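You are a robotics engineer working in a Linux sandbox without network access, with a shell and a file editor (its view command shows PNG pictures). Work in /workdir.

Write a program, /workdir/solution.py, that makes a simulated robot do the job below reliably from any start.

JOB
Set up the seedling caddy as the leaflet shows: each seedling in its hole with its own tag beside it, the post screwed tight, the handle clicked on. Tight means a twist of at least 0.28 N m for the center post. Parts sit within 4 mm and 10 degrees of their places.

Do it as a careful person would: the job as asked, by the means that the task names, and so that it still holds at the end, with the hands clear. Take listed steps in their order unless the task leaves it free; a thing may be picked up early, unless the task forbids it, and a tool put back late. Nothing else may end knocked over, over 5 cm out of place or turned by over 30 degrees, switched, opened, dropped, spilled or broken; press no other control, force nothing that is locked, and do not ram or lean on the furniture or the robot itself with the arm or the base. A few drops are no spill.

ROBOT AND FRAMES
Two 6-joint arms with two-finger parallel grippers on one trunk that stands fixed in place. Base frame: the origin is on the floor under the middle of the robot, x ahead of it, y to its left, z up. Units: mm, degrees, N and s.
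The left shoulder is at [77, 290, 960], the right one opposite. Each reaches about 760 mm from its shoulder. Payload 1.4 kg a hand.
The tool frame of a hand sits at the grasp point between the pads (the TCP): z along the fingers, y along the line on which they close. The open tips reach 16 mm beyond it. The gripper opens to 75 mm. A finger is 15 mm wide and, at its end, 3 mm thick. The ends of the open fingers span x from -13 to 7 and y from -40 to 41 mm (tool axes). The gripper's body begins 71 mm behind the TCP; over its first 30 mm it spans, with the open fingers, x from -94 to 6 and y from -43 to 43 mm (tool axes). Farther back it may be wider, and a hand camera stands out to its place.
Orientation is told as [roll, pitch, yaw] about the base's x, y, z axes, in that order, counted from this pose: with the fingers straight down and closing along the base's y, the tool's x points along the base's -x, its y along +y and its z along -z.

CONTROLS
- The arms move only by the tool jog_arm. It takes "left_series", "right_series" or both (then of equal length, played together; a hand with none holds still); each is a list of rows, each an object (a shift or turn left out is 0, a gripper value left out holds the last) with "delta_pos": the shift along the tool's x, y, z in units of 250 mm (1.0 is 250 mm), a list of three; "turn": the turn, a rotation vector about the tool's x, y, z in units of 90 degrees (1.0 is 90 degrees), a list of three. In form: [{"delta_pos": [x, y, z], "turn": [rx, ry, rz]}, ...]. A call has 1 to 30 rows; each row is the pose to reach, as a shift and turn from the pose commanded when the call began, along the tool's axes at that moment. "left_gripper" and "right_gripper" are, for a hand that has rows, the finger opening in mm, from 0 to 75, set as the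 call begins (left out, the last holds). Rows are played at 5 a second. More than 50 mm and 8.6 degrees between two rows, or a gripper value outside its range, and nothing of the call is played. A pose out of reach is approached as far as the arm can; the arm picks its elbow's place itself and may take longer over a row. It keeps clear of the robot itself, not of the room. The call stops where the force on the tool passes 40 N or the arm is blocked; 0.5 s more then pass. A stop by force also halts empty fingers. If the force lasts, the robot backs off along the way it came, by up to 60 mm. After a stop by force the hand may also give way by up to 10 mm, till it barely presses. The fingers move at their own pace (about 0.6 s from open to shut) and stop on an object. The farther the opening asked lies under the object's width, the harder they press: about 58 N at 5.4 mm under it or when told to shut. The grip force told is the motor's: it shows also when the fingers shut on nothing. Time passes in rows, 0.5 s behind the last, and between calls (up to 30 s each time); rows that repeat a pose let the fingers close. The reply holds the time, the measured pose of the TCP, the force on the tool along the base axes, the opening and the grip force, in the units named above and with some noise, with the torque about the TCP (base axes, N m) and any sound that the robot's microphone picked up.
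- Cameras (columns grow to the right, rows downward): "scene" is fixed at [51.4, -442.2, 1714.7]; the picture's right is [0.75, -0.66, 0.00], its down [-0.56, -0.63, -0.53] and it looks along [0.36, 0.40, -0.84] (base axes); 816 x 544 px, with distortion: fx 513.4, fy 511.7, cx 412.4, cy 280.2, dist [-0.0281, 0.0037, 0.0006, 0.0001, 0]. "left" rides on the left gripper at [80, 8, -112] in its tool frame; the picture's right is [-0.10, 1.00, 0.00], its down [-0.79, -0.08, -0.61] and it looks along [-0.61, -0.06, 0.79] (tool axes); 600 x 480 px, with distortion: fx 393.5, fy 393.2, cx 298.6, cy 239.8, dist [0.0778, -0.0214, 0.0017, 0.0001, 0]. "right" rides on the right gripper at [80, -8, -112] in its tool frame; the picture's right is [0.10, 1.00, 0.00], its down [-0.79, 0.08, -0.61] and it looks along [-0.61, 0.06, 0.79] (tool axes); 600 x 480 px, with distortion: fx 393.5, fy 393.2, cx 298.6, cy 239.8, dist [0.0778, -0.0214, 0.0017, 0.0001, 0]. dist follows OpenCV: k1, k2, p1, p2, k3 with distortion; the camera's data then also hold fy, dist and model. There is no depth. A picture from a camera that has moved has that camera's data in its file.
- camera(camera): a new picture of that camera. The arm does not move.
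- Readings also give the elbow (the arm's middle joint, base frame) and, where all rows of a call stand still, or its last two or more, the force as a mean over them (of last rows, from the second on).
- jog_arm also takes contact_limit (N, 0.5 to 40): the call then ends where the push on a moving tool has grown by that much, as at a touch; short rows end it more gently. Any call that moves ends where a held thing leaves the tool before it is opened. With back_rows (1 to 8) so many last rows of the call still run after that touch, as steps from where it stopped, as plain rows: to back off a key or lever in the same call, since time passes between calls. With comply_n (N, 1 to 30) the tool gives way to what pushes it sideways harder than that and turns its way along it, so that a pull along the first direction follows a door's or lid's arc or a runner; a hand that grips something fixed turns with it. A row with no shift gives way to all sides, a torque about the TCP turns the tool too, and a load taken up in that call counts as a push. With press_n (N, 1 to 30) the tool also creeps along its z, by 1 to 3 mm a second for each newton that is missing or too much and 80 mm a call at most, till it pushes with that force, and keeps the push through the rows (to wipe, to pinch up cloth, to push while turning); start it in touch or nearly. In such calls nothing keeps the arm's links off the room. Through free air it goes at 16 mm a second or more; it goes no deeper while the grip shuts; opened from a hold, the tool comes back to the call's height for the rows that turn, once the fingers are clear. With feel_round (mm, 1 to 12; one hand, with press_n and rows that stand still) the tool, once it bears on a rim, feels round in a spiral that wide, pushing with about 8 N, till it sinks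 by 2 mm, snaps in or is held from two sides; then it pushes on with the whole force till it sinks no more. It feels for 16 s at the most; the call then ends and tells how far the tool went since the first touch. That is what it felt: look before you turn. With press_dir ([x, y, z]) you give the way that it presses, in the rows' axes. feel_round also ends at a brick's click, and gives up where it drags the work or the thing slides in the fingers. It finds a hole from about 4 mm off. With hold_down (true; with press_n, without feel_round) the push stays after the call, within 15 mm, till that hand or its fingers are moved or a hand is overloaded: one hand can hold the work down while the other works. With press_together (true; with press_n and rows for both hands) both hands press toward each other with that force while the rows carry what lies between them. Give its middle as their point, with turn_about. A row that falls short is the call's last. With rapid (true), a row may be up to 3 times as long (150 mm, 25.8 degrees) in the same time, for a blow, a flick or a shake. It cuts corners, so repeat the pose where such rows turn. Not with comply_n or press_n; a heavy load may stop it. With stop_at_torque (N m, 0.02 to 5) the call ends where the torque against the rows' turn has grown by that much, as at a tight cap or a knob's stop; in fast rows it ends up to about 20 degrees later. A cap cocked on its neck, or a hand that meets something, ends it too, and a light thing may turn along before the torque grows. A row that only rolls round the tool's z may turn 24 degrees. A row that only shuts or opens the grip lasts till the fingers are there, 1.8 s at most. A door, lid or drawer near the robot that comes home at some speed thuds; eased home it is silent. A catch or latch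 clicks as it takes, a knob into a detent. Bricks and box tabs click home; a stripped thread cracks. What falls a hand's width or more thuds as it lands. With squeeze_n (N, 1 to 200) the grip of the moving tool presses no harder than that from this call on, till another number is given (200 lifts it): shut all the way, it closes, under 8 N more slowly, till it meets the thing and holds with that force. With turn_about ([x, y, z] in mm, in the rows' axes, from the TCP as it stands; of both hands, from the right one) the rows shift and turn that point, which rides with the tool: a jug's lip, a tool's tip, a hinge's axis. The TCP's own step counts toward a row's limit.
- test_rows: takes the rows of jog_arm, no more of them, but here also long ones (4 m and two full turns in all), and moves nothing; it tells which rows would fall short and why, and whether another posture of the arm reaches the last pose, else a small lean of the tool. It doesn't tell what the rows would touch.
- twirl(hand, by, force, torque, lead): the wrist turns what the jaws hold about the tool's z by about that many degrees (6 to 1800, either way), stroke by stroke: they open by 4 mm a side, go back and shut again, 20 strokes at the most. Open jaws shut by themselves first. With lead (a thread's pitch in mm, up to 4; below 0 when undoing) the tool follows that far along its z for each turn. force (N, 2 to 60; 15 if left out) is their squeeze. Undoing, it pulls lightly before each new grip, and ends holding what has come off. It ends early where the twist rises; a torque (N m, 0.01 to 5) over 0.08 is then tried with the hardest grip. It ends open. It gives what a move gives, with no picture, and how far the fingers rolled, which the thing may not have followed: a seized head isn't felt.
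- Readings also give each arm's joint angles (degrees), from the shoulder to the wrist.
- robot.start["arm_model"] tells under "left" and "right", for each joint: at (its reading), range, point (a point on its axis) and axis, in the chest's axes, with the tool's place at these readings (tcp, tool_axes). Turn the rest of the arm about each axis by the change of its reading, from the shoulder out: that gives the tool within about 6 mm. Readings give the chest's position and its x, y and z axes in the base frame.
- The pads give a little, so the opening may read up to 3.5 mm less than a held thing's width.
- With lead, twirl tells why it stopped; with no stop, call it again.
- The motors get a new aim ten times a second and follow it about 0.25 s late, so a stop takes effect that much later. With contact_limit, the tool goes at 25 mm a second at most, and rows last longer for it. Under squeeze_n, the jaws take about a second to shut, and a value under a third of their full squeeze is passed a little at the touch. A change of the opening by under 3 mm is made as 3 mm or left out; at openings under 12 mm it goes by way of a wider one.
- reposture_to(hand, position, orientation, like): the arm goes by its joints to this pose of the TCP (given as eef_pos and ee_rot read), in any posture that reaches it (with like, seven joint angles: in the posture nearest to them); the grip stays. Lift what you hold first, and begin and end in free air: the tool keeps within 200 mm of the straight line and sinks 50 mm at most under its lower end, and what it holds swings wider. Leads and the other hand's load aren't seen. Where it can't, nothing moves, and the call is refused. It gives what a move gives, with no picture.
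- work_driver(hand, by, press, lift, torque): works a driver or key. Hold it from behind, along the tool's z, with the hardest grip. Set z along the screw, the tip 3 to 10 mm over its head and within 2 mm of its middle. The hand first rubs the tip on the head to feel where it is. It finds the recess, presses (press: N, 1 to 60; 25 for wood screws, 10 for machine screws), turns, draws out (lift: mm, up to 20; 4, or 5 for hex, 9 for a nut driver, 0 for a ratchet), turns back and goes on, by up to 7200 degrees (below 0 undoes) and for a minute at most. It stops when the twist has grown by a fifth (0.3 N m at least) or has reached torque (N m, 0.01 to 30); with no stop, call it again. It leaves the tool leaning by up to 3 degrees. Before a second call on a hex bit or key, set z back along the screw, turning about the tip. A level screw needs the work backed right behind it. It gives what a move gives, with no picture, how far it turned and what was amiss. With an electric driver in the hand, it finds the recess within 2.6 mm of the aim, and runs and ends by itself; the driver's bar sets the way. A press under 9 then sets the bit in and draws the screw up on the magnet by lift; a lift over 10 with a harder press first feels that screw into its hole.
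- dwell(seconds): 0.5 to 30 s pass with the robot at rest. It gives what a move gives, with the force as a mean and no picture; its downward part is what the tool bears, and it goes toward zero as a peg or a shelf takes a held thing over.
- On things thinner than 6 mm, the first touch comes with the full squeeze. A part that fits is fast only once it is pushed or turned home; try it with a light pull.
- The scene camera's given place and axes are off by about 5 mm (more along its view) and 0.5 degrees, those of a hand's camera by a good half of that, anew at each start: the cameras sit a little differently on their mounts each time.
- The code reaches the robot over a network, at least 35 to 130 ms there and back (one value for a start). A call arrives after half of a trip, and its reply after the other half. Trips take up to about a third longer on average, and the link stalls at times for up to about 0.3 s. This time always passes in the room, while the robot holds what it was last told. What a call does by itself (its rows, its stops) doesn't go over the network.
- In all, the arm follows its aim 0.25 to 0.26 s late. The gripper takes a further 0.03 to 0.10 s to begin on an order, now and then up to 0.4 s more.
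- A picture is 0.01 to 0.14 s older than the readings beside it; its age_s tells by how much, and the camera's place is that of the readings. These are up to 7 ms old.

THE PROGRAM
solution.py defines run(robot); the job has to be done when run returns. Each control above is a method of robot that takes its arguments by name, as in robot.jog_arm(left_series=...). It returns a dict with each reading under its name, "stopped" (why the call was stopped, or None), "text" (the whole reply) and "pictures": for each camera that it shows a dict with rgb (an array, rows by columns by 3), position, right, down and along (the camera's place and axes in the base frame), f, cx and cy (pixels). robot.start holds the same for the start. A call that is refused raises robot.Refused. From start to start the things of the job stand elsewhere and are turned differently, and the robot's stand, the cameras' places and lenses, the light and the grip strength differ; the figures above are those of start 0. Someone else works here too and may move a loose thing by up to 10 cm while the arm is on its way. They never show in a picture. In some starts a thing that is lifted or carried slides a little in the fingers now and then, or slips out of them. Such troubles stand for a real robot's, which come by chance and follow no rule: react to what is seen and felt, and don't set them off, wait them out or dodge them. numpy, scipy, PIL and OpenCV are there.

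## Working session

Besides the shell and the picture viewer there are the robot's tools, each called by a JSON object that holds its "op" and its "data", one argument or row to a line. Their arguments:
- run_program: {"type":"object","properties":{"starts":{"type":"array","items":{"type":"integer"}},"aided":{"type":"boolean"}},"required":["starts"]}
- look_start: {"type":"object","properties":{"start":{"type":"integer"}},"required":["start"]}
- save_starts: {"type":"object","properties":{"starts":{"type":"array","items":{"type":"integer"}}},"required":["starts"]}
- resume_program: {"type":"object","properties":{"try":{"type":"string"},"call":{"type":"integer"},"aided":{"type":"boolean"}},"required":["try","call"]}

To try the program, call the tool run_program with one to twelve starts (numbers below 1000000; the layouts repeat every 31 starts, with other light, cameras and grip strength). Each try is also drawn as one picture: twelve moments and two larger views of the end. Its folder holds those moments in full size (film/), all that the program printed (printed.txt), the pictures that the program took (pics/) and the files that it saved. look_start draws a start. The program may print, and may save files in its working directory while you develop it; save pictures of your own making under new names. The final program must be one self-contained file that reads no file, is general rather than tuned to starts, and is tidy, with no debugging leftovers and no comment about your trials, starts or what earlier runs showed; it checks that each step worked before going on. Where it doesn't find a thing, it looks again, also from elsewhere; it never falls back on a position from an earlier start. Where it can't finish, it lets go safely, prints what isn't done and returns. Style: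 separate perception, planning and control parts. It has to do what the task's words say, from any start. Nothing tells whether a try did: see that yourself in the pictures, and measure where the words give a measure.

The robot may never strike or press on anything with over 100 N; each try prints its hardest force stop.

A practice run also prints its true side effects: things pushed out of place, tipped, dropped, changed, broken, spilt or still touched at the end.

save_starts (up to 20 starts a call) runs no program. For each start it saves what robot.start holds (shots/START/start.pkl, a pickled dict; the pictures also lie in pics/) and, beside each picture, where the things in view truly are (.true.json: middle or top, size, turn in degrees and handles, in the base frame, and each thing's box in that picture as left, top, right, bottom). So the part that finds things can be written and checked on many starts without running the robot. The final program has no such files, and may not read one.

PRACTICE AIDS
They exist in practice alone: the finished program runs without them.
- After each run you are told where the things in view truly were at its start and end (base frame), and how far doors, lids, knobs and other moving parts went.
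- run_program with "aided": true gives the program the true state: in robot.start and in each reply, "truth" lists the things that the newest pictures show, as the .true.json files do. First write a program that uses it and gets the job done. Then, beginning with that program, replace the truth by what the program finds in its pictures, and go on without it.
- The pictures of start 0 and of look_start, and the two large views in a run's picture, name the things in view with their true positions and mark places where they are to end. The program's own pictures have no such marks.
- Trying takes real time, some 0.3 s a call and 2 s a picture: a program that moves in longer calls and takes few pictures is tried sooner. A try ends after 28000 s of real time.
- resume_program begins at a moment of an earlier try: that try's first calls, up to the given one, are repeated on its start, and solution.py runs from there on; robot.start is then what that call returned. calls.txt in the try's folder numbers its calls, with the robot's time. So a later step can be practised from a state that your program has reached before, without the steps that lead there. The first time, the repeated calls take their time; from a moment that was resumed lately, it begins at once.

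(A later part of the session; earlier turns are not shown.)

```bash
cd /workdir; cat dev/src/30_* dev/src/40_*
```

```text
# ---------------------------------------------------------------------------------------------------
# Kinematics: six joints an arm; side is 1 for the left arm and -1 for the right
# ---------------------------------------------------------------------------------------------------

SIDES = {"left": 1, "right": -1}
LOWEST = np.array([-148, -88, 26, -88, 2, -118.0])
HIGHEST = np.array([173, 118, 175, 88, 178, 118.0])
UPPER_ARM, FOREARM, WRIST_DROP = 264.0, np.array([245.0, 0, 60.0]), 74.0
WRIST_TO_TOOL = np.array([-44, 0, -166.3])


def shoulder(side):
    return np.array([60.0, 300.0 * side, 960.0])


def links(side, joints):
    """The frames of the six links and of the tool."""
    q = np.moveaxis(np.asarray(joints, float), -1, 0)
    steps = [pose(shoulder(side), rot(Z, -side * q[0])), pose(20 * X, rot(Y, q[1])),
             pose(UPPER_ARM * Z, rot(Y, q[2] - 90)), pose(FOREARM, rot(Y, q[3] - 90)),
             pose(-WRIST_DROP * Z, rot(X, side * (q[4] - 90))), pose(axes=rot(Z, side * q[5])),
             pose(WRIST_TO_TOOL, FINGERS_DOWN)]
    return list(itertools.accumulate(steps, np.matmul))


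def tool_at(side, joints):
    return links(side, joints)[-1]


def joints_for(side, frames):
    """Joint angles for tool poses. A pose out of reach gives a straight elbow, which is out of range."""
    wrist = carry(frames, WRIST_TO_TOOL) - shoulder(side)
    swing = heading(wrist)
    local = rot(Z, -swing) @ frames[..., :3, :3] @ FINGERS_DOWN
    pitch = np.arctan2(local[..., 0, 2], local[..., 2, 2])
    sway = np.degrees(np.arcsin(np.clip(-local[..., 1, 2], -1, 1)))
    roll = np.degrees(np.arctan2(local[..., 1, 0], local[..., 1, 1]))
    out = length(wrist[..., :2]) - 20 + WRIST_DROP * np.sin(pitch)
    up = wrist[..., 2] + WRIST_DROP * np.cos(pitch)
    span, fore = np.maximum(np.hypot(out, up), 1), length(FOREARM)
    bend = np.arccos(np.clip((span ** 2 - UPPER_ARM ** 2 - fore ** 2) / (2 * UPPER_ARM * fore), -1, 1))
    lift = np.degrees(np.arctan2(out, up) - np.arctan2(fore * np.sin(bend), UPPER_ARM + fore * np.cos(bend)))
    elbow = np.degrees(bend + np.arctan2(FOREARM[2], FOREARM[0]))
    return np.stack([-side * swing, lift, elbow, np.degrees(pitch) + 180 - lift - elbow, 90 + side * sway,
                     side * roll], -1)


def span_of(elbow):
    """The distance from the shoulder to the forearm's end."""
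    return length(UPPER_ARM * Z + rot(Y, elbow - 90) @ FOREARM)


def room_left(joints):
    """Degrees to the nearest end of a joint's range, or mm to the stretched arm if that is less."""
    in_range = np.minimum(joints - LOWEST, HIGHEST - joints).min(-1)
    return np.minimum(in_range, span_of(LOWEST[2]) - span_of(joints[..., 2]))


def joint_axes(side, joints):
    """Each joint's axis and a point on it."""
    frames = np.stack(links(side, joints)[:6], -3)
    local = np.array([-side * Z, Y, Y, Y, side * X, side * Z])
    return np.einsum("...jab,jb->...ja", frames[..., :3, :3], local), frames[..., :3, 3]


def joint_torques(side, joints, point, force, torque=np.zeros(3)):
    """The joint torques (N m) that amount to a force at a point and a torque."""
    axes, pivots = joint_axes(side, joints)
    return np.sum(axes * (np.cross(np.asarray(point)[..., None, :] - pivots, force) / 1000 + torque), -1)


# ---------------------------------------------------------------------------------------------------
# Perception: colours give a thing's rough pose, its edges the exact one
# ---------------------------------------------------------------------------------------------------

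RAIL_ROW = 368
EDGE_NOISE = 0.9
EDGE_ON = 0.25  # a thin thing that shows less of its face cannot be measured
THINNING = 0.5  # pixels by which blur eats into a dark, vivid thing


def step_up(values, edge, width=0.08):
    return np.clip(0.5 + (values - edge) / (2 * width), 0, 1)


def colour_share(colour, rgb):
    """How much (0 to 1) pixels look like a colour, whatever the light."""
    if colour == "tag":
        return np.maximum.reduce([colour_share(name, rgb) for name in TAG.kind_colours])
    if colour == "leaf":
        return np.maximum.reduce([colour_share(name, rgb) for name in CUP.kind_colours])
    if colour == "vivid":
        return np.maximum.reduce([colour_share(name, rgb) for name in ("tag", "leaf", "red")])
    red, green, blue = np.moveaxis(np.log(np.maximum(rgb, 0) + 6), -1, 0)
    over_red, over_green = green - red, blue - green
    if colour == "green":
        return step_up(over_red, 0.11, 0.06) * step_up(-over_green, 0.05)
    if colour == "sage":
        return step_up(over_red, 0.11, 0.06) * step_up(-over_green, 0.05) * step_up(over_green, -0.72)
    if colour == "lime":
        return step_up(over_red, -0.02, 0.04) * step_up(-over_green, 0.72)
    if colour == "yellow":
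        return step_up(over_red, -0.55) * step_up(-over_red, 0.02, 0.04) * step_up(-over_green, 0.95, 0.15)
    if colour == "blue":
        return step_up(over_red + over_green, -0.05, 0.3) * step_up(over_green, -0.25) * step_up(-red, -5.1) * step_up(over_red, -0.15)
    if colour == "purple":
        return step_up(-over_red, 0.27) * step_up(over_green, -0.08)
    return step_up(-over_red, 0.72) * step_up(-over_green, -0.1)


def is_edge_of(colour, inner, outer):
    """Whether the colours just inside and just outside suit an edge of a face of this colour."""
    if colour == "pale":
        return (inner[..., 2] > 1.07 * outer[..., 2] + 2) & (colour_share("vivid", inner) < 0.5)
    if colour == "finger":
        return (outer.sum(-1) > 1.3 * inner.sum(-1)) & (inner.max(-1) < 125)
    if colour == "rim":
        return (inner[..., 1] > 1.07 * outer[..., 1]) & (colour_share("green", inner) > 0.5)
    if colour == "steel":
        return is_edge_of("green", outer, inner)
    if colour == "green":
        inside, outside = ((side[..., 1] + 6) / (np.maximum(side[..., 0], 0) + 6) for side in (inner, outer))
        return (inside > 1.02) & (inside > 1.12 * outside) & (outside < 1.15)
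    inside = colour_share(colour, inner)
    return (inside > 0.45) & (colour_share(colour, outer) < inside - 0.4)


class View:
    """A hand camera's picture without its distortion, and the pose from which it was taken."""

    def __init__(self, picture):
        self.lens = np.array([[picture["f"], 0, picture["cx"]], [0, picture["fy"], picture["cy"]], [0, 0, 1]])
        self.size = np.array(picture["rgb"].shape[1::-1])
        columns, rows = cv2.initUndistortRectifyMap(self.lens, np.array(picture["dist"], float), None, self.lens,
                                                    tuple(self.size), cv2.CV_32FC1)
        flat = cv2.remap(picture["rgb"].astype(np.float32), columns, rows, cv2.INTER_LANCZOS4,
                         borderMode=cv2.BORDER_REPLICATE)
        self.rgb = cv2.GaussianBlur(flat, (0, 0), 0.7)
        self.free = (columns > 2) & (columns < self.size[0] - 3) & (rows > 2) & (rows < RAIL_ROW)
        self.free[[0, 1, -1]] = self.free[:, [0, 1, -2, -1]] = False
        self.frame = np.eye(4)
        self.shares = {}

    @property
    def eye(self):
        return self.frame[:3, 3]

    def rays(self, points):
        return (points - self.eye) @ (self.frame[:3, :3] @ self.lens.T)

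    def pixels(self, points):
        rays = self.rays(points)
        return np.where(rays[..., 2:] > 10, rays[..., :2] / np.maximum(rays[..., 2:], 10), -1e4)

    def pick(self, image, pixels):
        cells = np.clip(pixels + 0.5, 0, self.size - 1).astype(np.int32)
        return image[cells[..., 1], cells[..., 0]]

    def shows(self, points):
        return self.pick(self.free, self.pixels(points))

    def covered(self, point_sets, margin=0):
        """The pixels within the outlines of convex sets of points."""
        mask = np.zeros(self.free.shape, np.uint8)
        for points in point_sets:
            pixels = self.pixels(points[self.rays(points)[:, 2] > 10])
            if len(pixels) > 2:
                cv2.fillConvexPoly(mask, cv2.convexHull(np.round(pixels * 8).astype(np.int32)), 1, shift=3)
        return cv2.dilate(mask, np.ones((2 * margin + 1,) * 2)) > 0

    def hide_fingers(self, tool, opening):
        self.free &= ~self.covered([carry(tool, corners) for solid in FINGER
                                    for corners in on_both_fingers(solid.corners, opening)], 3)

    def contrast(self):
        """The log of each pixel's blue against that of its surroundings."""
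        blue, free = np.log(np.maximum(self.rgb[..., 2], 0) + 10), self.free.astype(np.float32)
        around = cv2.blur(cv2.blur(blue * free, (51, 51)), (51, 51))
        return blue - around / np.maximum(cv2.blur(cv2.blur(free, (51, 51)), (51, 51)), 1e-3)

    def share(self, colour):
        if colour not in self.shares:
            if colour == "any":
                share = np.ones(self.free.shape)
            elif colour == "pale":
                share = step_up(self.contrast(), 0.02, 0.12) * (1 - self.share("vivid"))
            elif colour == "soil":
                share = step_up(-cv2.medianBlur(self.contrast(), 5), 0.2, 0.12)
                share = np.where(self.share("vivid") > 0.5, 0.4, share)
            else:
                share = colour_share(colour, self.rgb)
            self.shares[colour] = share.astype(np.float32)
        return self.shares[colour]


def blocked(eye, points, placed, beyond=False):
    """Which points lie behind one of the placed solids; with beyond, also those in front of one."""
    hit = np.zeros(len(points), bool)
    ways, distances = unit(points - eye), length(points - eye)
    for solid, frame in placed:
        near = np.flatnonzero(~hit & (length(np.cross(ways, carry(frame, solid.centre) - eye)) < solid.radius))
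        if not near.size:
            continue
        heights = solid.planes[:, :3] @ carry(inverse(frame), eye) + solid.planes[:, 3] + (-0.6 if beyond else 0.3)
        rates = ways[near] @ frame[:3, :3] @ solid.planes[:, :3].T
        crossings = -heights / np.where(np.abs(rates) < 1e-9, 1e-9, rates)
        enters = np.where(rates < 0, crossings, 0).max(1)
        leaves = np.where(rates >= 0, crossings, np.inf).min(1)
        hit[near] = (enters < leaves) & (beyond | (enters < distances[near] - 1))
    return hit


def perpendicular(vectors):
    return unit(np.stack([vectors[..., 1], -vectors[..., 0]], -1))


def outline_of(view, corners, spacing=4.0):
    """Points on the outline of a convex solid, and the outline's normals in the picture."""
    pixels = view.pixels(corners)
    if pixels.min() < -3000:
        return np.zeros((0, 3)), np.zeros((0, 2))
    order = cv2.convexHull(pixels.astype(np.float32), returnPoints=False)[:, 0]
    following = np.roll(order, -1)
    steps = pixels[following] - pixels[order]
    marks = np.concatenate([[0], np.cumsum(length(steps))])
    along = np.arange(spacing / 2, marks[-1], spacing)
    index = np.searchsorted(marks, along) - 1
    shares = ((along - marks[index]) / length(steps[index]))[:, None]
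    return corners[order[index]] * (1 - shares) + corners[following[index]] * shares, perpendicular(steps[index])


def creases_of(view, creases, frame, own):
    """Points on the edges of a thing's level faces that it does not hide itself, and their normals."""
    points, ways, up = carry(frame, creases[:, :3]), creases[:, 3:6] @ frame[:3, :3].T, frame[:3, 2]
    toward, pixels = unit(view.eye - points), view.pixels(points)
    normals = perpendicular(view.pixels(points + 0.1 * np.cross(up, ways)) - pixels)
    normals *= np.sign(np.sum(normals * (view.pixels(points + 0.1 * ways) - pixels), 1))[:, None]
    counts = (toward @ up > 0.2) & ((creases[:, 6] == 0) | (np.sum(toward * ways, 1) * creases[:, 6] > 0.03) & (up[2] > 0.6))
    counts &= ~blocked(view.eye, points + 0.3 * up, own)
    return points[counts], normals[counts]


def edges_of(view, shape, frame, placed):
    """The edges of a thing that should be in sight: points, their normals in the picture, and their colours."""
    own = [(solid, frame) for solid in shape.solids if not solid.soft]
    parts = [(*creases_of(view, creases, frame, own), colour) for colour, creases in shape.creases.items()]
    for solid in shape.solids:
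        if solid.colour and (solid.colour != "pale" or frame[2, 2] < 0.6):
            points, normals = outline_of(view, carry(frame, solid.corners))
            free = ~blocked(view.eye, points, [pair for pair in own if pair[0] is not solid and pair[0].colour], True)
            parts.append((points[free], normals[free], solid.colour))
    points, normals = (np.vstack([part[column] for part in parts]) for column in (0, 1))
    colours = np.repeat([part[2] for part in parts], [len(part[0]) for part in parts])
    pixels = view.pixels(points)
    seen = view.pick(view.free, pixels + normals) & view.pick(view.free, pixels - 2 * normals)
    seen &= (colours != "pale") | (view.pick(view.share("vivid"), pixels - 2 * normals) < 0.5)
    if shape.thin:
        seen &= abs(frame[:3, 0] @ unit(view.eye - carry(frame, shape.centre))) > EDGE_ON
    seen[seen] = ~blocked(view.eye, points[seen], placed)
    return points[seen], normals[seen], colours[seen]


def finger_edges(view, tool, opening):
    counts = (14, 10, 1, 4, 16)
    runs = [np.linspace(start, end, count + 2)[1:-1] for start, end, count in zip(FINGER_EDGE, FINGER_EDGE[1:], counts)]
    ahead = np.vstack(runs) + 0.01 * np.repeat(np.diff(FINGER_EDGE, axis=0), counts, 0)
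    points, ahead = (carry(tool, on_both_fingers(row, opening).reshape(-1, 3)) for row in (np.vstack(runs), ahead))
    normals = perpendicular(view.pixels(ahead) - view.pixels(points)) * np.repeat([-1, 1], sum(counts))[:, None]
    seen = view.shows(points)
    return points[seen], normals[seen], np.full(seen.sum(), "finger")


def nearest_edges(view, pixels, normals, reach, colours):
    """How far along each normal a suitable edge lies, and whether there is one."""
    offsets = np.arange(-np.ceil(reach.max()) - 2.5, np.ceil(reach.max()) + 2.6, 0.5)
    lines = pixels[:, None] + offsets[:, None] * normals[:, None]
    profiles = sum(cv2.remap(view.rgb, (lines + aside * perpendicular(normals)[:, None]).astype(np.float32), None,
                             cv2.INTER_LINEAR, borderMode=cv2.BORDER_REPLICATE) for aside in (-1.2, 0, 1.2)) / 3
    inner, outer, offsets = profiles[:, 3:-5], profiles[:, 5:-3], offsets[5:-5]
    # The cross product of two colours is blind to shadows.
    by_brightness = np.isin(colours, ("pale", "rim", "finger"))[:, None]
    slopes = np.where(by_brightness, length(inner - outer), length(np.cross(inner, outer)) / 25)
    before, here, after = slopes[:, :-2], slopes[:, 1:-1], slopes[:, 2:]
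    suitable = (here >= before) & (here > after) & (here > 2.5) & (np.abs(offsets) <= reach[:, None])
    suitable &= view.pick(view.free, lines[:, 5:-5])
    for colour in set(colours):
        peaks = suitable & (colours == colour)[:, None]
        suitable[peaks] = is_edge_of(colour, profiles[:, 1:-9][peaks], profiles[:, 9:-1][peaks])
    merits = suitable * np.sqrt(here) * np.exp(-0.5 * (offsets / (0.8 * reach[:, None] + 0.01)) ** 2)
    best = (np.arange(len(pixels)), merits.argmax(1))
    between = 0.25 * (before - after)[best] / np.minimum((before - 2 * here + after)[best], -1e-6)
    return offsets[best[1]] + np.clip(between, -0.25, 0.25), suitable[best]


@dataclass
class Fit:
    """A pose from edges, what the picture alone tells of it, and how many edge points were in sight and agreed."""
    frame: np.ndarray
    spread: np.ndarray
    information: np.ndarray
    pull: np.ndarray
    seen: int
    agreed: int

    @property
    def quality(self):
        return self.agreed / max(self.seen, 1)

    @property
    def holds(self):
        return self.agreed >= 16 and self.quality > 0.6


def fit_edges(view, edges, expected, spread, start, widest):
    """Moves a pose, within its expected spread, till the edges that `edges` gives for it meet those of the picture."""
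    frame, stiffness = expected if start is None else start, np.linalg.inv(spread)
    fit = Fit(expected, spread, np.zeros((6, 6)), np.zeros(6), 0, 0)
    for limit in [*np.geomspace(widest, 2, int(2.5 * np.log(widest))), 2]:
        points, normals, colours = edges(frame)
        if len(points) < 8:
            break
        pixels, arms = view.pixels(points), points - frame[:3, 3]
        slopes = np.column_stack([np.sum((view.pixels(points + 0.1 * way) - pixels) * normals, 1) * 10
                                  for way in (X, Y, Z)])
        slopes = np.hstack([slopes, np.radians(np.cross(arms, slopes))])
        reach = np.clip(3 * np.sqrt(np.einsum("ni,ij,nj->n", slopes, spread, slopes)), 2, limit)
        reach[colours == "rim"] *= limit < 7
        offsets, found = nearest_edges(view, pixels, normals, reach, colours)
        offsets += THINNING * np.isin(colours, ("tag", "red"))
        drift, move = change_between(expected, frame), np.zeros(6)
        for scale in (limit / 2, limit / 3, max(limit / 5, 0.6)):
            weights = found / (1 + ((offsets - slopes @ move) / scale) ** 2) / max(EDGE_NOISE, scale / 2) ** 2
            information = slopes.T @ (slopes * weights[:, None])
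            pull = slopes.T @ (weights * offsets)
            move = np.linalg.solve(information + stiffness, pull - stiffness @ drift)
        frame = nudged(frame, move)
        agreed = int(np.sum(found & (np.abs(offsets - slopes @ move) < 1.2)))
        fit = Fit(frame, np.linalg.inv(information + stiffness), information, pull - information @ move, len(points),
                  agreed)
    return fit


def fit_shape(view, shape, placed, expected, spread, start=None, squash=np.eye(4)):
    return fit_edges(view, lambda frame: edges_of(view, shape, frame @ squash, placed), expected, spread, start,
                     {TRAY: 50, PLATE: 24}.get(shape, 12))


class Matcher:
    """Scores many poses of a shape by the colours at the places where its patches would show."""

    def __init__(self, view, explained=()):
        self.view, self.maps = view, {}
        self.open = view.free & ~view.covered(explained, 2)

    def votes(self, colour, points):
        if colour not in self.maps:
            self.maps[colour] = cv2.blur((2 * self.view.share(colour) - 1) * self.open, (3, 3))
        return self.view.pick(self.maps[colour], self.view.pixels(points))

    def score(self, patches, frames):
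        """From -1 to 1; what is out of sight counts nothing."""
        total, weight = 0.0, 0.0
        for patch in patches:
            points = carry(frames, patch.spots[:, :3])
            normals = patch.spots[:, 3:] @ np.swapaxes(frames[:, :3, :3], 1, 2)
            facing = np.sum(normals * unit(self.view.eye - frames[:, None, :3, 3]), -1)
            areas = np.maximum(facing, 0) + ~patch.spots[:, 3:].any(1)
            parts = [(patch.sign, points, areas)]
            if patch.rimmed:
                margin = 0.018 * length(self.view.eye - frames[:, None, :3, 3])[..., None]
                parts.append((-1, points + margin * normals, np.maximum(0.35 - np.abs(facing), 0)))
            for sign, places, shares in parts:
                mean = np.sum(self.votes(patch.colour, places) * shares, 1) / np.maximum(shares.sum(1), 0.5)
                total, weight = total + sign * patch.weight * mean, weight + patch.weight
        return total / weight

    def climb(self, patches, frame, spread, rounds=6):
        """The best pose near a first guess, and its score."""
        random, root = np.random.default_rng(1), np.linalg.cholesky(spread)
        for scale in np.geomspace(1, 0.15, rounds):
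            changes = np.vstack([np.zeros(6), scale * random.normal(size=(90, 6)) @ root.T])
            scores = self.score(patches, nudged(frame, changes))
            frame = nudged(frame, changes[np.argsort(-scores)[:5]].mean(0))
        return frame, self.score(patches, frame[None])[0]

    def search(self, shape, rest, places, count):
        """The best poses of a shape that rests on one of the places, well apart from each other."""
        round_from_above = rest.tilt == 0 and shape.period == 0
        yaws = np.zeros(1) if round_from_above else np.arange(0, 360 if rest.tilt else shape.period, 12.0)
        poses = shape.resting(rest.tilt, yaws)
        keys = carry(poses, np.array(rest.key, float))
        places = places[self.votes(rest.key_colour, places + keys[0, 2] * Z) > 0.2]
        if not len(places):
            return []
        poses[:, :2, 3] -= keys[:, :2]
        frames = (pose(places)[:, None] @ poses).reshape(-1, 4, 4)
        sparse = [Patch(p.colour, p.spots[::max(1, len(p.spots) // 60)], p.weight, p.sign, p.rimmed) for p in rest.patches]
        scores = np.concatenate([self.score(sparse, frames[i:i + 2000]) for i in range(0, len(frames), 2000)])
        found, middles = [], carry(frames, shape.centre)
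        while len(found) < count and scores.max() > 0.12:
            best = scores.argmax()
            found.append(self.climb(rest.patches, frames[best], spread_of((4, 4, 2), (2, 2, 7))))
            scores[(length(middles - middles[best]) < 0.7 * shape.radius) & (frames[:, :3, 2] @ frames[best, :3, 2] > 0)] = -1
        return found


def kind_votes(view, shape, frame, placed):
    """How much of each kind's colour shows on a tag or a plant."""
    points = carry(frame, shape.kind_spots)
    points = points[view.shows(points) & ~blocked(view.eye, points, placed)]
    votes = np.array([view.pick(view.share(colour), view.pixels(points)).sum() for colour in shape.kind_colours])
    return votes / len(shape.kind_spots)
```

```bash
cd /workdir; cat dev/src/45_* dev/src/47_*
```

```text
@dataclass
class Stance:
    """An arm's joints as read and as commanded, and its opening."""
    side: int
    read: np.ndarray
    command: np.ndarray
    opening: float


def camera_mount(side):
    return pose((80, 8 * side, -111.5), rot(Z, 5.6 * side) @ rot(Y, -37.73) @ rot(Z, 90))


class Calibration:
    """A Kalman filter over what the readings leave open.

    For each arm it holds the joints' offsets and their sag, the pose of the shoulder, the camera's seat, and a small
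    rest that fades as the hand moves on. The poses of the landmarks follow: bench, tray and plate.
    """
    PLAY = np.array([0.15, 0.01, 0.005, 0.03, 0.06, 0.03])
    ARM_MEAN = [0] * 6 + [0, 1.4, 0.3, 4.9, 7, 0] + [0, 0, -3.8, 0, -1, 0] + [0] * 12
    ARM_SPREAD = ([1, 1, 1, 3, 2, 2.5] + [0.01, 0.3, 0.2, 0.6, 1, 0.01] + [13, 4, 4, 0.15, 0.2, 0.01]
                  + [2.5, 2.5, 3, 0.2, 0.2, 0.2] + [0.35] * 3 + [0.08] * 3)
    OFFSET, SAG, SHOULDER, SEAT, REST = np.split(np.arange(30), 5)
    LANDMARKS = dict(zip((BENCH, TRAY, PLATE), np.split(np.arange(60, 78), 3)))
    FIT_SPREAD = spread_of(0.15, 0.06)

    def __init__(self):
        self.state = np.array(2 * self.ARM_MEAN + [0] * 18, float)
        self.spread = np.diag(np.square(2 * self.ARM_SPREAD + [1] * 18))
        self.origins = {}
        self.last_place = {1: np.zeros(3), -1: np.zeros(3)}

    def part(self, side, which, state=None):
        return (self.state if state is None else state)[..., which + 30 * (side < 0)]

    def stand(self, side, state=None):
        """How the whole arm is displaced."""
        return nudged(pose(shoulder(side)), self.part(side, self.SHOULDER, state)) @ pose(-shoulder(side))

    def joint_errors(self, side, joints, lag=0.0, state=None):
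        """True joint angles less their readings; lag is the reading less the command."""
        levers = joint_torques(side, joints, carry(tool_at(side, joints), np.array([-44.0, 0, -110])), -Z)
        sag = self.part(side, self.SAG, state) * levers
        return self.part(side, self.OFFSET, state) + sag + self.PLAY * np.tanh(lag / 0.15) + 0.04 * lag

    def tool(self, stance, state=None):
        joints = stance.read + self.joint_errors(stance.side, stance.read, stance.read - stance.command, state)
        return nudged(self.stand(stance.side, state) @ tool_at(stance.side, joints), self.part(stance.side, self.REST, state))

    def camera(self, stance, state=None):
        return self.tool(stance, state) @ nudged(camera_mount(stance.side), self.part(stance.side, self.SEAT, state))

    def readings_for(self, side, frames):
        """What the joints must read for the tool to be truly at these poses."""
        joints = joints_for(side, inverse(self.stand(side)) @ nudged(frames, -self.part(side, self.REST)))
        return joints - self.joint_errors(side, joints - self.part(side, self.OFFSET))

    def landmark(self, shape, state=None):
        return nudged(self.origins[shape], (self.state if state is None else state)[..., self.LANDMARKS[shape]])

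    def place_landmark(self, shape, frame, spread):
        """Forgets where a landmark was, and begins anew from this pose."""
        index = self.LANDMARKS[shape]
        self.origins[shape] = frame
        self.state[index] = self.spread[index] = self.spread[:, index] = 0
        self.spread[np.ix_(index, index)] = spread

    def copy_landmark(self, source, copy):
        old, new = self.LANDMARKS[source], self.LANDMARKS[copy]
        self.origins[copy], self.state[new] = self.origins[source], self.state[old]
        self.spread[new] = self.spread[old]
        self.spread[:, new] = self.spread[:, old]

    def loosen(self, shape, spread):
        """Allows for a landmark having been pushed."""
        self.spread[np.ix_(self.LANDMARKS[shape], self.LANDMARKS[shape])] += spread

    def arrive(self, stance):
        """Lets the rest fade by how far the hand has come since its last picture."""
        place = tool_at(stance.side, stance.read)[:3, 3]
        kept = np.exp(-(length(place - self.last_place[stance.side]) + 10) / 150)
        self.last_place[stance.side] = place
        rest = self.REST + 30 * (stance.side < 0)
        fade = np.ones(len(self.state))
        fade[rest] = kept
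        self.state, self.spread = self.state * fade, self.spread * np.outer(fade, fade)
        self.spread[np.ix_(rest, rest)] += (1 - kept ** 2) * np.diag(np.square(self.ARM_SPREAD[-6:]))

    def appearance(self, view, stance, landmark, state):
        """Where a landmark would seem to be from the view's assumed pose, and how that changes with the state."""
        states = state + 0.01 * np.vstack([np.zeros(len(state)), np.eye(len(state))])
        frames = view.frame @ inverse(self.camera(stance, states)) @ landmark(states)
        return frames[0], change_between(frames[0], frames[1:]).T / 0.01

    def expect(self, view, stance, landmark):
        """A landmark's pose and its spread, as the view should show it. Landmark maps a state to a pose."""
        frame, slopes = self.appearance(view, stance, landmark, self.state)
        return frame, slopes @ self.spread @ slopes.T + self.FIT_SPREAD

    def absorb(self, view, stance, landmark, fit):
        """Takes in a landmark's fit, and corrects the view's pose."""
        softening = np.linalg.inv(np.eye(6) + fit.information @ self.FIT_SPREAD)
        information, pull, state = softening @ fit.information, softening @ fit.pull, self.state
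        for _ in range(3):
            frame, slopes = self.appearance(view, stance, landmark, state)
            gap = change_between(fit.frame, frame) + slopes @ (self.state - state)
            gain = self.spread @ slopes.T @ np.linalg.inv(np.eye(6) + information @ slopes @ self.spread @ slopes.T)
            state = self.state + gain @ (pull - information @ gap)
        spread = self.spread - gain @ information @ slopes @ self.spread
        self.state, self.spread = state, (spread + spread.T) / 2
        view.frame = self.camera(stance)


STOCK = {TRAY: 1, PLATE: 1, POST: 1, HANDLE: 1, CUP: 6, TAG: 6}
PUSHED = spread_of((5, 5, 2), (3, 3, 5))
SHOVED = spread_of((5, 5, 0.2), (0.05, 0.05, 3))
SLID = spread_of((5, 1, 5), (3, 12, 3))


@dataclass(eq=False)
class Thing:
    """Its spread is told in base axes, or in the tool's while it is held."""
    shape: Shape
    frame: np.ndarray
    spread: np.ndarray
    votes: np.ndarray = field(default_factory=lambda: np.zeros(3))
    last_seen: int = 0
    doubted: bool = False
    settled: bool = False
    in_tool: np.ndarray = None

    @property
    def kind(self):
        return KINDS[self.votes.argmax()] if self.votes.max() > 2 * np.sort(self.votes)[1] + 0.15 else None

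    @property
    def name(self):
        return f"{self.kind} {self.shape.name}" if self.kind else self.shape.name

    @property
    def middle(self):
        return carry(self.frame, self.shape.centre)

    @property
    def tilt(self):
        return angle_between(self.frame[:3, 2], Z)

    @property
    def rest(self):
        return min(self.shape.rests, key=lambda rest: abs(rest.tilt - self.tilt))

    @property
    def held(self):
        return self.in_tool is not None

    @property
    def is_landmark(self):
        return self.shape in Calibration.LANDMARKS and not self.held


class World:
    """What the pictures have shown so far."""

    def __init__(self):
        self.calibration = Calibration()
        self.things = []
        self.covered = False
        self.pictures = 0
        self.finger_fits = {1: 0, -1: 0}
        self.landmark_fits = {1: 0, -1: 0}

    def all(self, shape):
        return [thing for thing in self.things if thing.shape is shape]

    def one(self, shape):
        return next(iter(self.all(shape)), None)

    def lacks(self, shape):
        return sum(not thing.doubted for thing in self.all(shape)) < STOCK[shape]

    def just_saw(self, thing):
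        """Whether the last picture showed the thing, or the caddy on which it has its place."""
        return self.pictures in (thing.last_seen, thing.settled and self.base.last_seen)

    @property
    def base(self):
        """The thing by which the caddy is seen: the tray, or the plate once that covers it."""
        return self.one(PLATE if self.covered else TRAY)

    @property
    def bench(self):
        """The bench's frame: level, where the tray stood at first."""
        frame = self.calibration.landmark(BENCH)
        return pose((*frame[:2, 3], BOARD_TOP), rot(Z, wrapped(heading(frame[:3, 0]), 180)))

    @property
    def caddy(self):
        """The frame of the berths, which is the tray's."""
        frame = self.base.frame @ pose(-PLATE_SEAT * self.covered * Z)
        return frame @ pose(axes=rot(Z, 180 * (frame[0, 0] < 0)))

    def over_caddy(self, points):
        return np.all(np.abs(carry(inverse(self.caddy), points)[..., :2]) < (98, 122), -1)

    def anchor(self, thing):
        """The landmark with which a thing moves."""
        if self.covered and self.over_caddy(thing.middle):
            return PLATE
        return thing.shape if thing.is_landmark else BENCH

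    def riders(self):
        return [thing for thing in self.things if self.anchor(thing) is self.base.shape and not thing.held]

    def solids(self, without=()):
        placed = [(solid, thing.frame) for thing in self.things if thing not in without for solid in thing.shape.solids]
        if self.base:
            bench = self.bench
            placed += [(solid, bench) for solid in BENCH.solids]
        return placed + [(solid, np.eye(4)) for solid in TRUNK.solids]

    def supports(self, spacing):
        """Places all over the bench at which a thing could lie."""
        x, y = grid(np.arange(-280, 230, spacing), np.arange(-620, 560, spacing))
        heights = np.where((np.abs(x + 20) < 175) & (np.abs(y) < 430), 0, TABLE_TOP - BOARD_TOP)
        places = carry(self.bench, np.column_stack([x, y, heights]))
        places[self.over_caddy(places), 2] = BOARD_TOP + (PLATE_SEAT if self.covered else TRAY_FLOOR)
        return places

    def put(self, thing, frame, spread):
        """Notes that a thing should now rest at this pose. It is doubted till a picture bears that out."""
        thing.frame, thing.spread, thing.in_tool, thing.doubted, thing.settled = frame, spread, None, True, False
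        if thing.is_landmark:
            self.calibration.place_landmark(thing.shape, frame, spread)
            if BENCH not in self.calibration.origins:
                self.calibration.copy_landmark(TRAY, BENCH)

    def cover(self):
        """Notes that the plate lies level on the tray."""
        plate, self.covered = self.one(PLATE), True
        height = self.one(TRAY).frame[2, 3] + PLATE_SEAT
        plate.frame = pose((*plate.frame[:2, 3], height), rot(Z, heading(plate.frame[:3, 0])))
        self.calibration.place_landmark(PLATE, plate.frame, spread_of((1, 1, 0.2), (0.05, 0.05, 0.3)))

    def touch_caddy(self, shift):
        """Allows for the caddy having slid by about so much."""
        self.calibration.loosen(self.base.shape, spread_of((shift, shift, 0.05), (0.02, 0.02, shift / 2)))

    def move_caddy(self, change):
        for thing in self.riders():
            thing.frame = change @ thing.frame
        self.calibration.place_landmark(self.base.shape, self.base.frame, SHOVED)


class Observer:
    """Takes one picture into the world: follows what is known, doubts what has gone, searches for what is missing."""

    def __init__(self, world, view, stance):
        self.world, self.calibration, self.view, self.stance = world, world.calibration, view, stance

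    def observe(self):
        world, side = self.world, self.stance.side
        world.pictures += 1
        self.calibration.arrive(self.stance)
        self.view.frame = self.calibration.camera(self.stance)
        self.carry_along()
        if world.finger_fits[side] < 3 and self.stance.opening > 70:
            self.fit_fingers()
        self.view.hide_fingers(self.calibration.tool(self.stance), self.stance.opening)
        if world.base:
            self.follow_caddy()
        else:
            x, y = grid(np.arange(300, 700, 14), np.arange(-250, 400, 14))
            self.search(TRAY, np.column_stack([x, y, np.full(len(x), BOARD_TOP)]))
        loose = [shape for shape in STOCK if shape is not TRAY and not (shape is PLATE and world.covered)]
        for shape in loose:
            for thing in world.all(shape):
                self.follow(thing)
        for shape in loose:
            if world.lacks(shape) and world.landmark_fits[side] >= 2:
                self.search(shape, world.supports(max(4.0, shape.radius / 14)))

    def carry_along(self):
        for thing in self.world.things:
            if thing.held:
                thing.frame = self.calibration.tool(self.stance) @ thing.in_tool

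    def fit_fingers(self):
        landmark = functools.partial(self.calibration.tool, self.stance)
        fit = fit_edges(self.view, lambda tool: finger_edges(self.view, tool, self.stance.opening),
                        *self.calibration.expect(self.view, self.stance, landmark), None, 30)
        if fit.quality > 0.6:
            self.calibration.absorb(self.view, self.stance, landmark, fit)
            self.world.finger_fits[self.stance.side] += 1

    def matcher(self, thing=None):
        """A matcher that is blind to the leaflet and to the other things, but for the caddy's base."""
        world = self.world
        others = [other for other in world.things
                  if other is not thing and not other.doubted and not (other.is_landmark and world.covered)]
        covers = [carry(other.frame, solid.corners) for other in others for solid in other.shape.solids]
        if world.base:
            covers.append(carry(world.bench, LEAFLET_FACE))
        return Matcher(self.view, covers)

    def vagueness(self, thing):
        """The spread that the calibration leaves in where a resting thing shows."""
        anchor, landmark = self.world.anchor(thing), self.calibration.landmark
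        if anchor not in self.calibration.origins:
            return self.calibration.expect(self.view, self.stance, lambda states: thing.frame)[1]
        on_anchor = inverse(landmark(anchor)) @ thing.frame
        return self.calibration.expect(self.view, self.stance, lambda states: landmark(anchor, states) @ on_anchor)[1]

    def measure(self, thing, disturbed=False):
        """Fits a thing's edges where it should be, or farther around if it may have been disturbed."""
        squash, start = np.eye(4), None
        if thing.held:
            axes = np.kron(np.eye(2), self.calibration.tool(self.stance)[:3, :3])
            spread = axes @ (thing.spread + disturbed * SLID) @ axes.T
            across = thing.in_tool[1, :3]
            along = np.cross(across, Z)
            squash[:3, :3] += thing.shape.give * (np.outer(along, along) - np.outer(across, across))
        else:
            spread = self.vagueness(thing) + (not thing.is_landmark) * thing.spread
            spread += disturbed * (SHOVED if thing is self.world.base else PUSHED)
        if disturbed and thing is not self.world.base:
            start = self.matcher(thing).climb(thing.rest.patches, thing.frame, spread)[0]
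        return fit_shape(self.view, thing.shape, self.world.solids([thing]), thing.frame, spread, start, squash)

    def follow(self, thing):
        """Returns whether the picture speaks against the thing being where it should be."""
        fit = self.measure(thing)
        if fit.quality < 0.7 and fit.seen >= 20:
            wider = self.measure(thing, disturbed=True)
            if wider.holds and wider.agreed > 1.15 * fit.agreed + 3:
                fit = wider
                if thing.is_landmark:
                    self.calibration.loosen(thing.shape, SHOVED)
        if fit.holds:
            self.accept(thing, fit)
        gone = fit.seen >= (70 if thing.is_landmark else 25) and fit.quality < 0.45
        thing.doubted |= gone and not thing.settled
        return gone

    def follow_caddy(self):
        """Follows the caddy's base, and searches round its old place if it has gone."""
        world, base = self.world, self.world.base
        if not self.follow(base):
            return
        base.doubted = True
        floor = carry(base.frame, base.shape.corners)[:, 2].min()
        x, y = grid(np.arange(-130, 131, 10), np.arange(-130, 131, 10))
        places = np.column_stack([x, y, 0 * x]) + (*base.frame[:2, 3], floor)
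        for frame, _ in Matcher(self.view).search(base.shape, base.rest, places, 2):
            yaw = wrapped(heading(frame[:3, 0]) - heading(base.frame[:3, 0]), 180)
            change = nudged(base.frame, (*(frame - base.frame)[:2, 3], 0, 0, 0, yaw)) @ inverse(base.frame)
            placed = [(solid, change @ thing.frame) for thing in world.riders() if thing is not base
                      for solid in thing.shape.solids]
            fit = fit_shape(self.view, base.shape, placed, change @ base.frame, SHOVED + self.vagueness(base))
            if fit.quality > 0.7 and fit.agreed > 80:
                world.move_caddy(change)
                self.accept(base, fit)
                return

    def accept(self, thing, fit):
        thing.last_seen, thing.doubted = self.world.pictures, False
        if thing.is_landmark:
            self.recalibrate(thing.shape, fit)
        elif thing.held:
            thing.frame, thing.in_tool = fit.frame, inverse(self.calibration.tool(self.stance)) @ fit.frame
        else:
            loose = fit.spread + self.vagueness(thing) + spread_of(1.5, 1.5)
            thing.frame = fit.frame
            thing.spread = np.linalg.inv(np.linalg.inv(loose) + np.linalg.inv(thing.rest.spread))
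        if thing.shape.kind_colours:
            thing.votes = thing.votes + kind_votes(self.view, thing.shape, thing.frame, self.world.solids([thing]))

    def recalibrate(self, shape, fit):
        """Takes a landmark's fit into the calibration. Each thing keeps its pose against its anchor."""
        world, landmark = self.world, self.calibration.landmark
        anchors = [world.anchor(thing) for thing in world.things]
        on_anchors = [inverse(landmark(anchor)) @ thing.frame for thing, anchor in zip(world.things, anchors)]
        self.calibration.absorb(self.view, self.stance, functools.partial(landmark, shape), fit)
        world.landmark_fits[self.stance.side] += fit.agreed > 80
        for thing, anchor, on_anchor in zip(world.things, anchors, on_anchors):
            thing.frame = landmark(anchor) @ on_anchor
        self.carry_along()

    def search(self, shape, places):
        world = self.world
        for rest in shape.rests:
            for frame, score in self.matcher().search(shape, rest, places, STOCK[shape] + 3):
                if score > 0.3 and world.lacks(shape) and self.matcher().score(rest.patches, frame[None])[0] > 0.3:
                    middle = carry(frame, shape.centre)
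                    support = places[length((places - middle)[:, :2]).argmin(), 2]
                    laid = shape.resting(rest.tilt, heading(-frame[:3, 2] if rest.tilt else frame[:3, 0]))
                    self.consider(Thing(shape, shifted(laid, (*middle[:2], support)), rest.spread), frame)

    def consider(self, thing, start):
        """Lets a find join the world if its edges bear it out. It takes the place of a doubted thing."""
        world, shape = self.world, thing.shape
        doubted = [other for other in world.all(shape) if other.doubted and not other.held]
        spread = thing.spread + self.vagueness(thing)
        fit = fit_shape(self.view, shape, world.solids(doubted), thing.frame, spread, start)
        votes = kind_votes(self.view, shape, fit.frame, []) if shape.kind_colours else np.ones(1)
        gaps = {other: length(other.middle - carry(fit.frame, shape.centre)) for other in world.all(shape)}
        twice = any(gap < 25 for other, gap in gaps.items() if other not in doubted)
        if fit.quality < 0.78 or fit.agreed <= max(20, 0.7 * shape.radius) or votes.max() < 0.15 or twice:
            return
        same = [other for other in doubted if gaps[other] < 25]
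        akin = [other for other in doubted if other.kind in (None, KINDS[votes.argmax()])]
        if same or len(gaps) == STOCK[shape]:
            if not same + akin:
                return
            world.things.remove(min(same or akin, key=gaps.get))
        world.things.append(thing)
        world.put(thing, thing.frame, thing.spread)
        self.accept(thing, fit)
```

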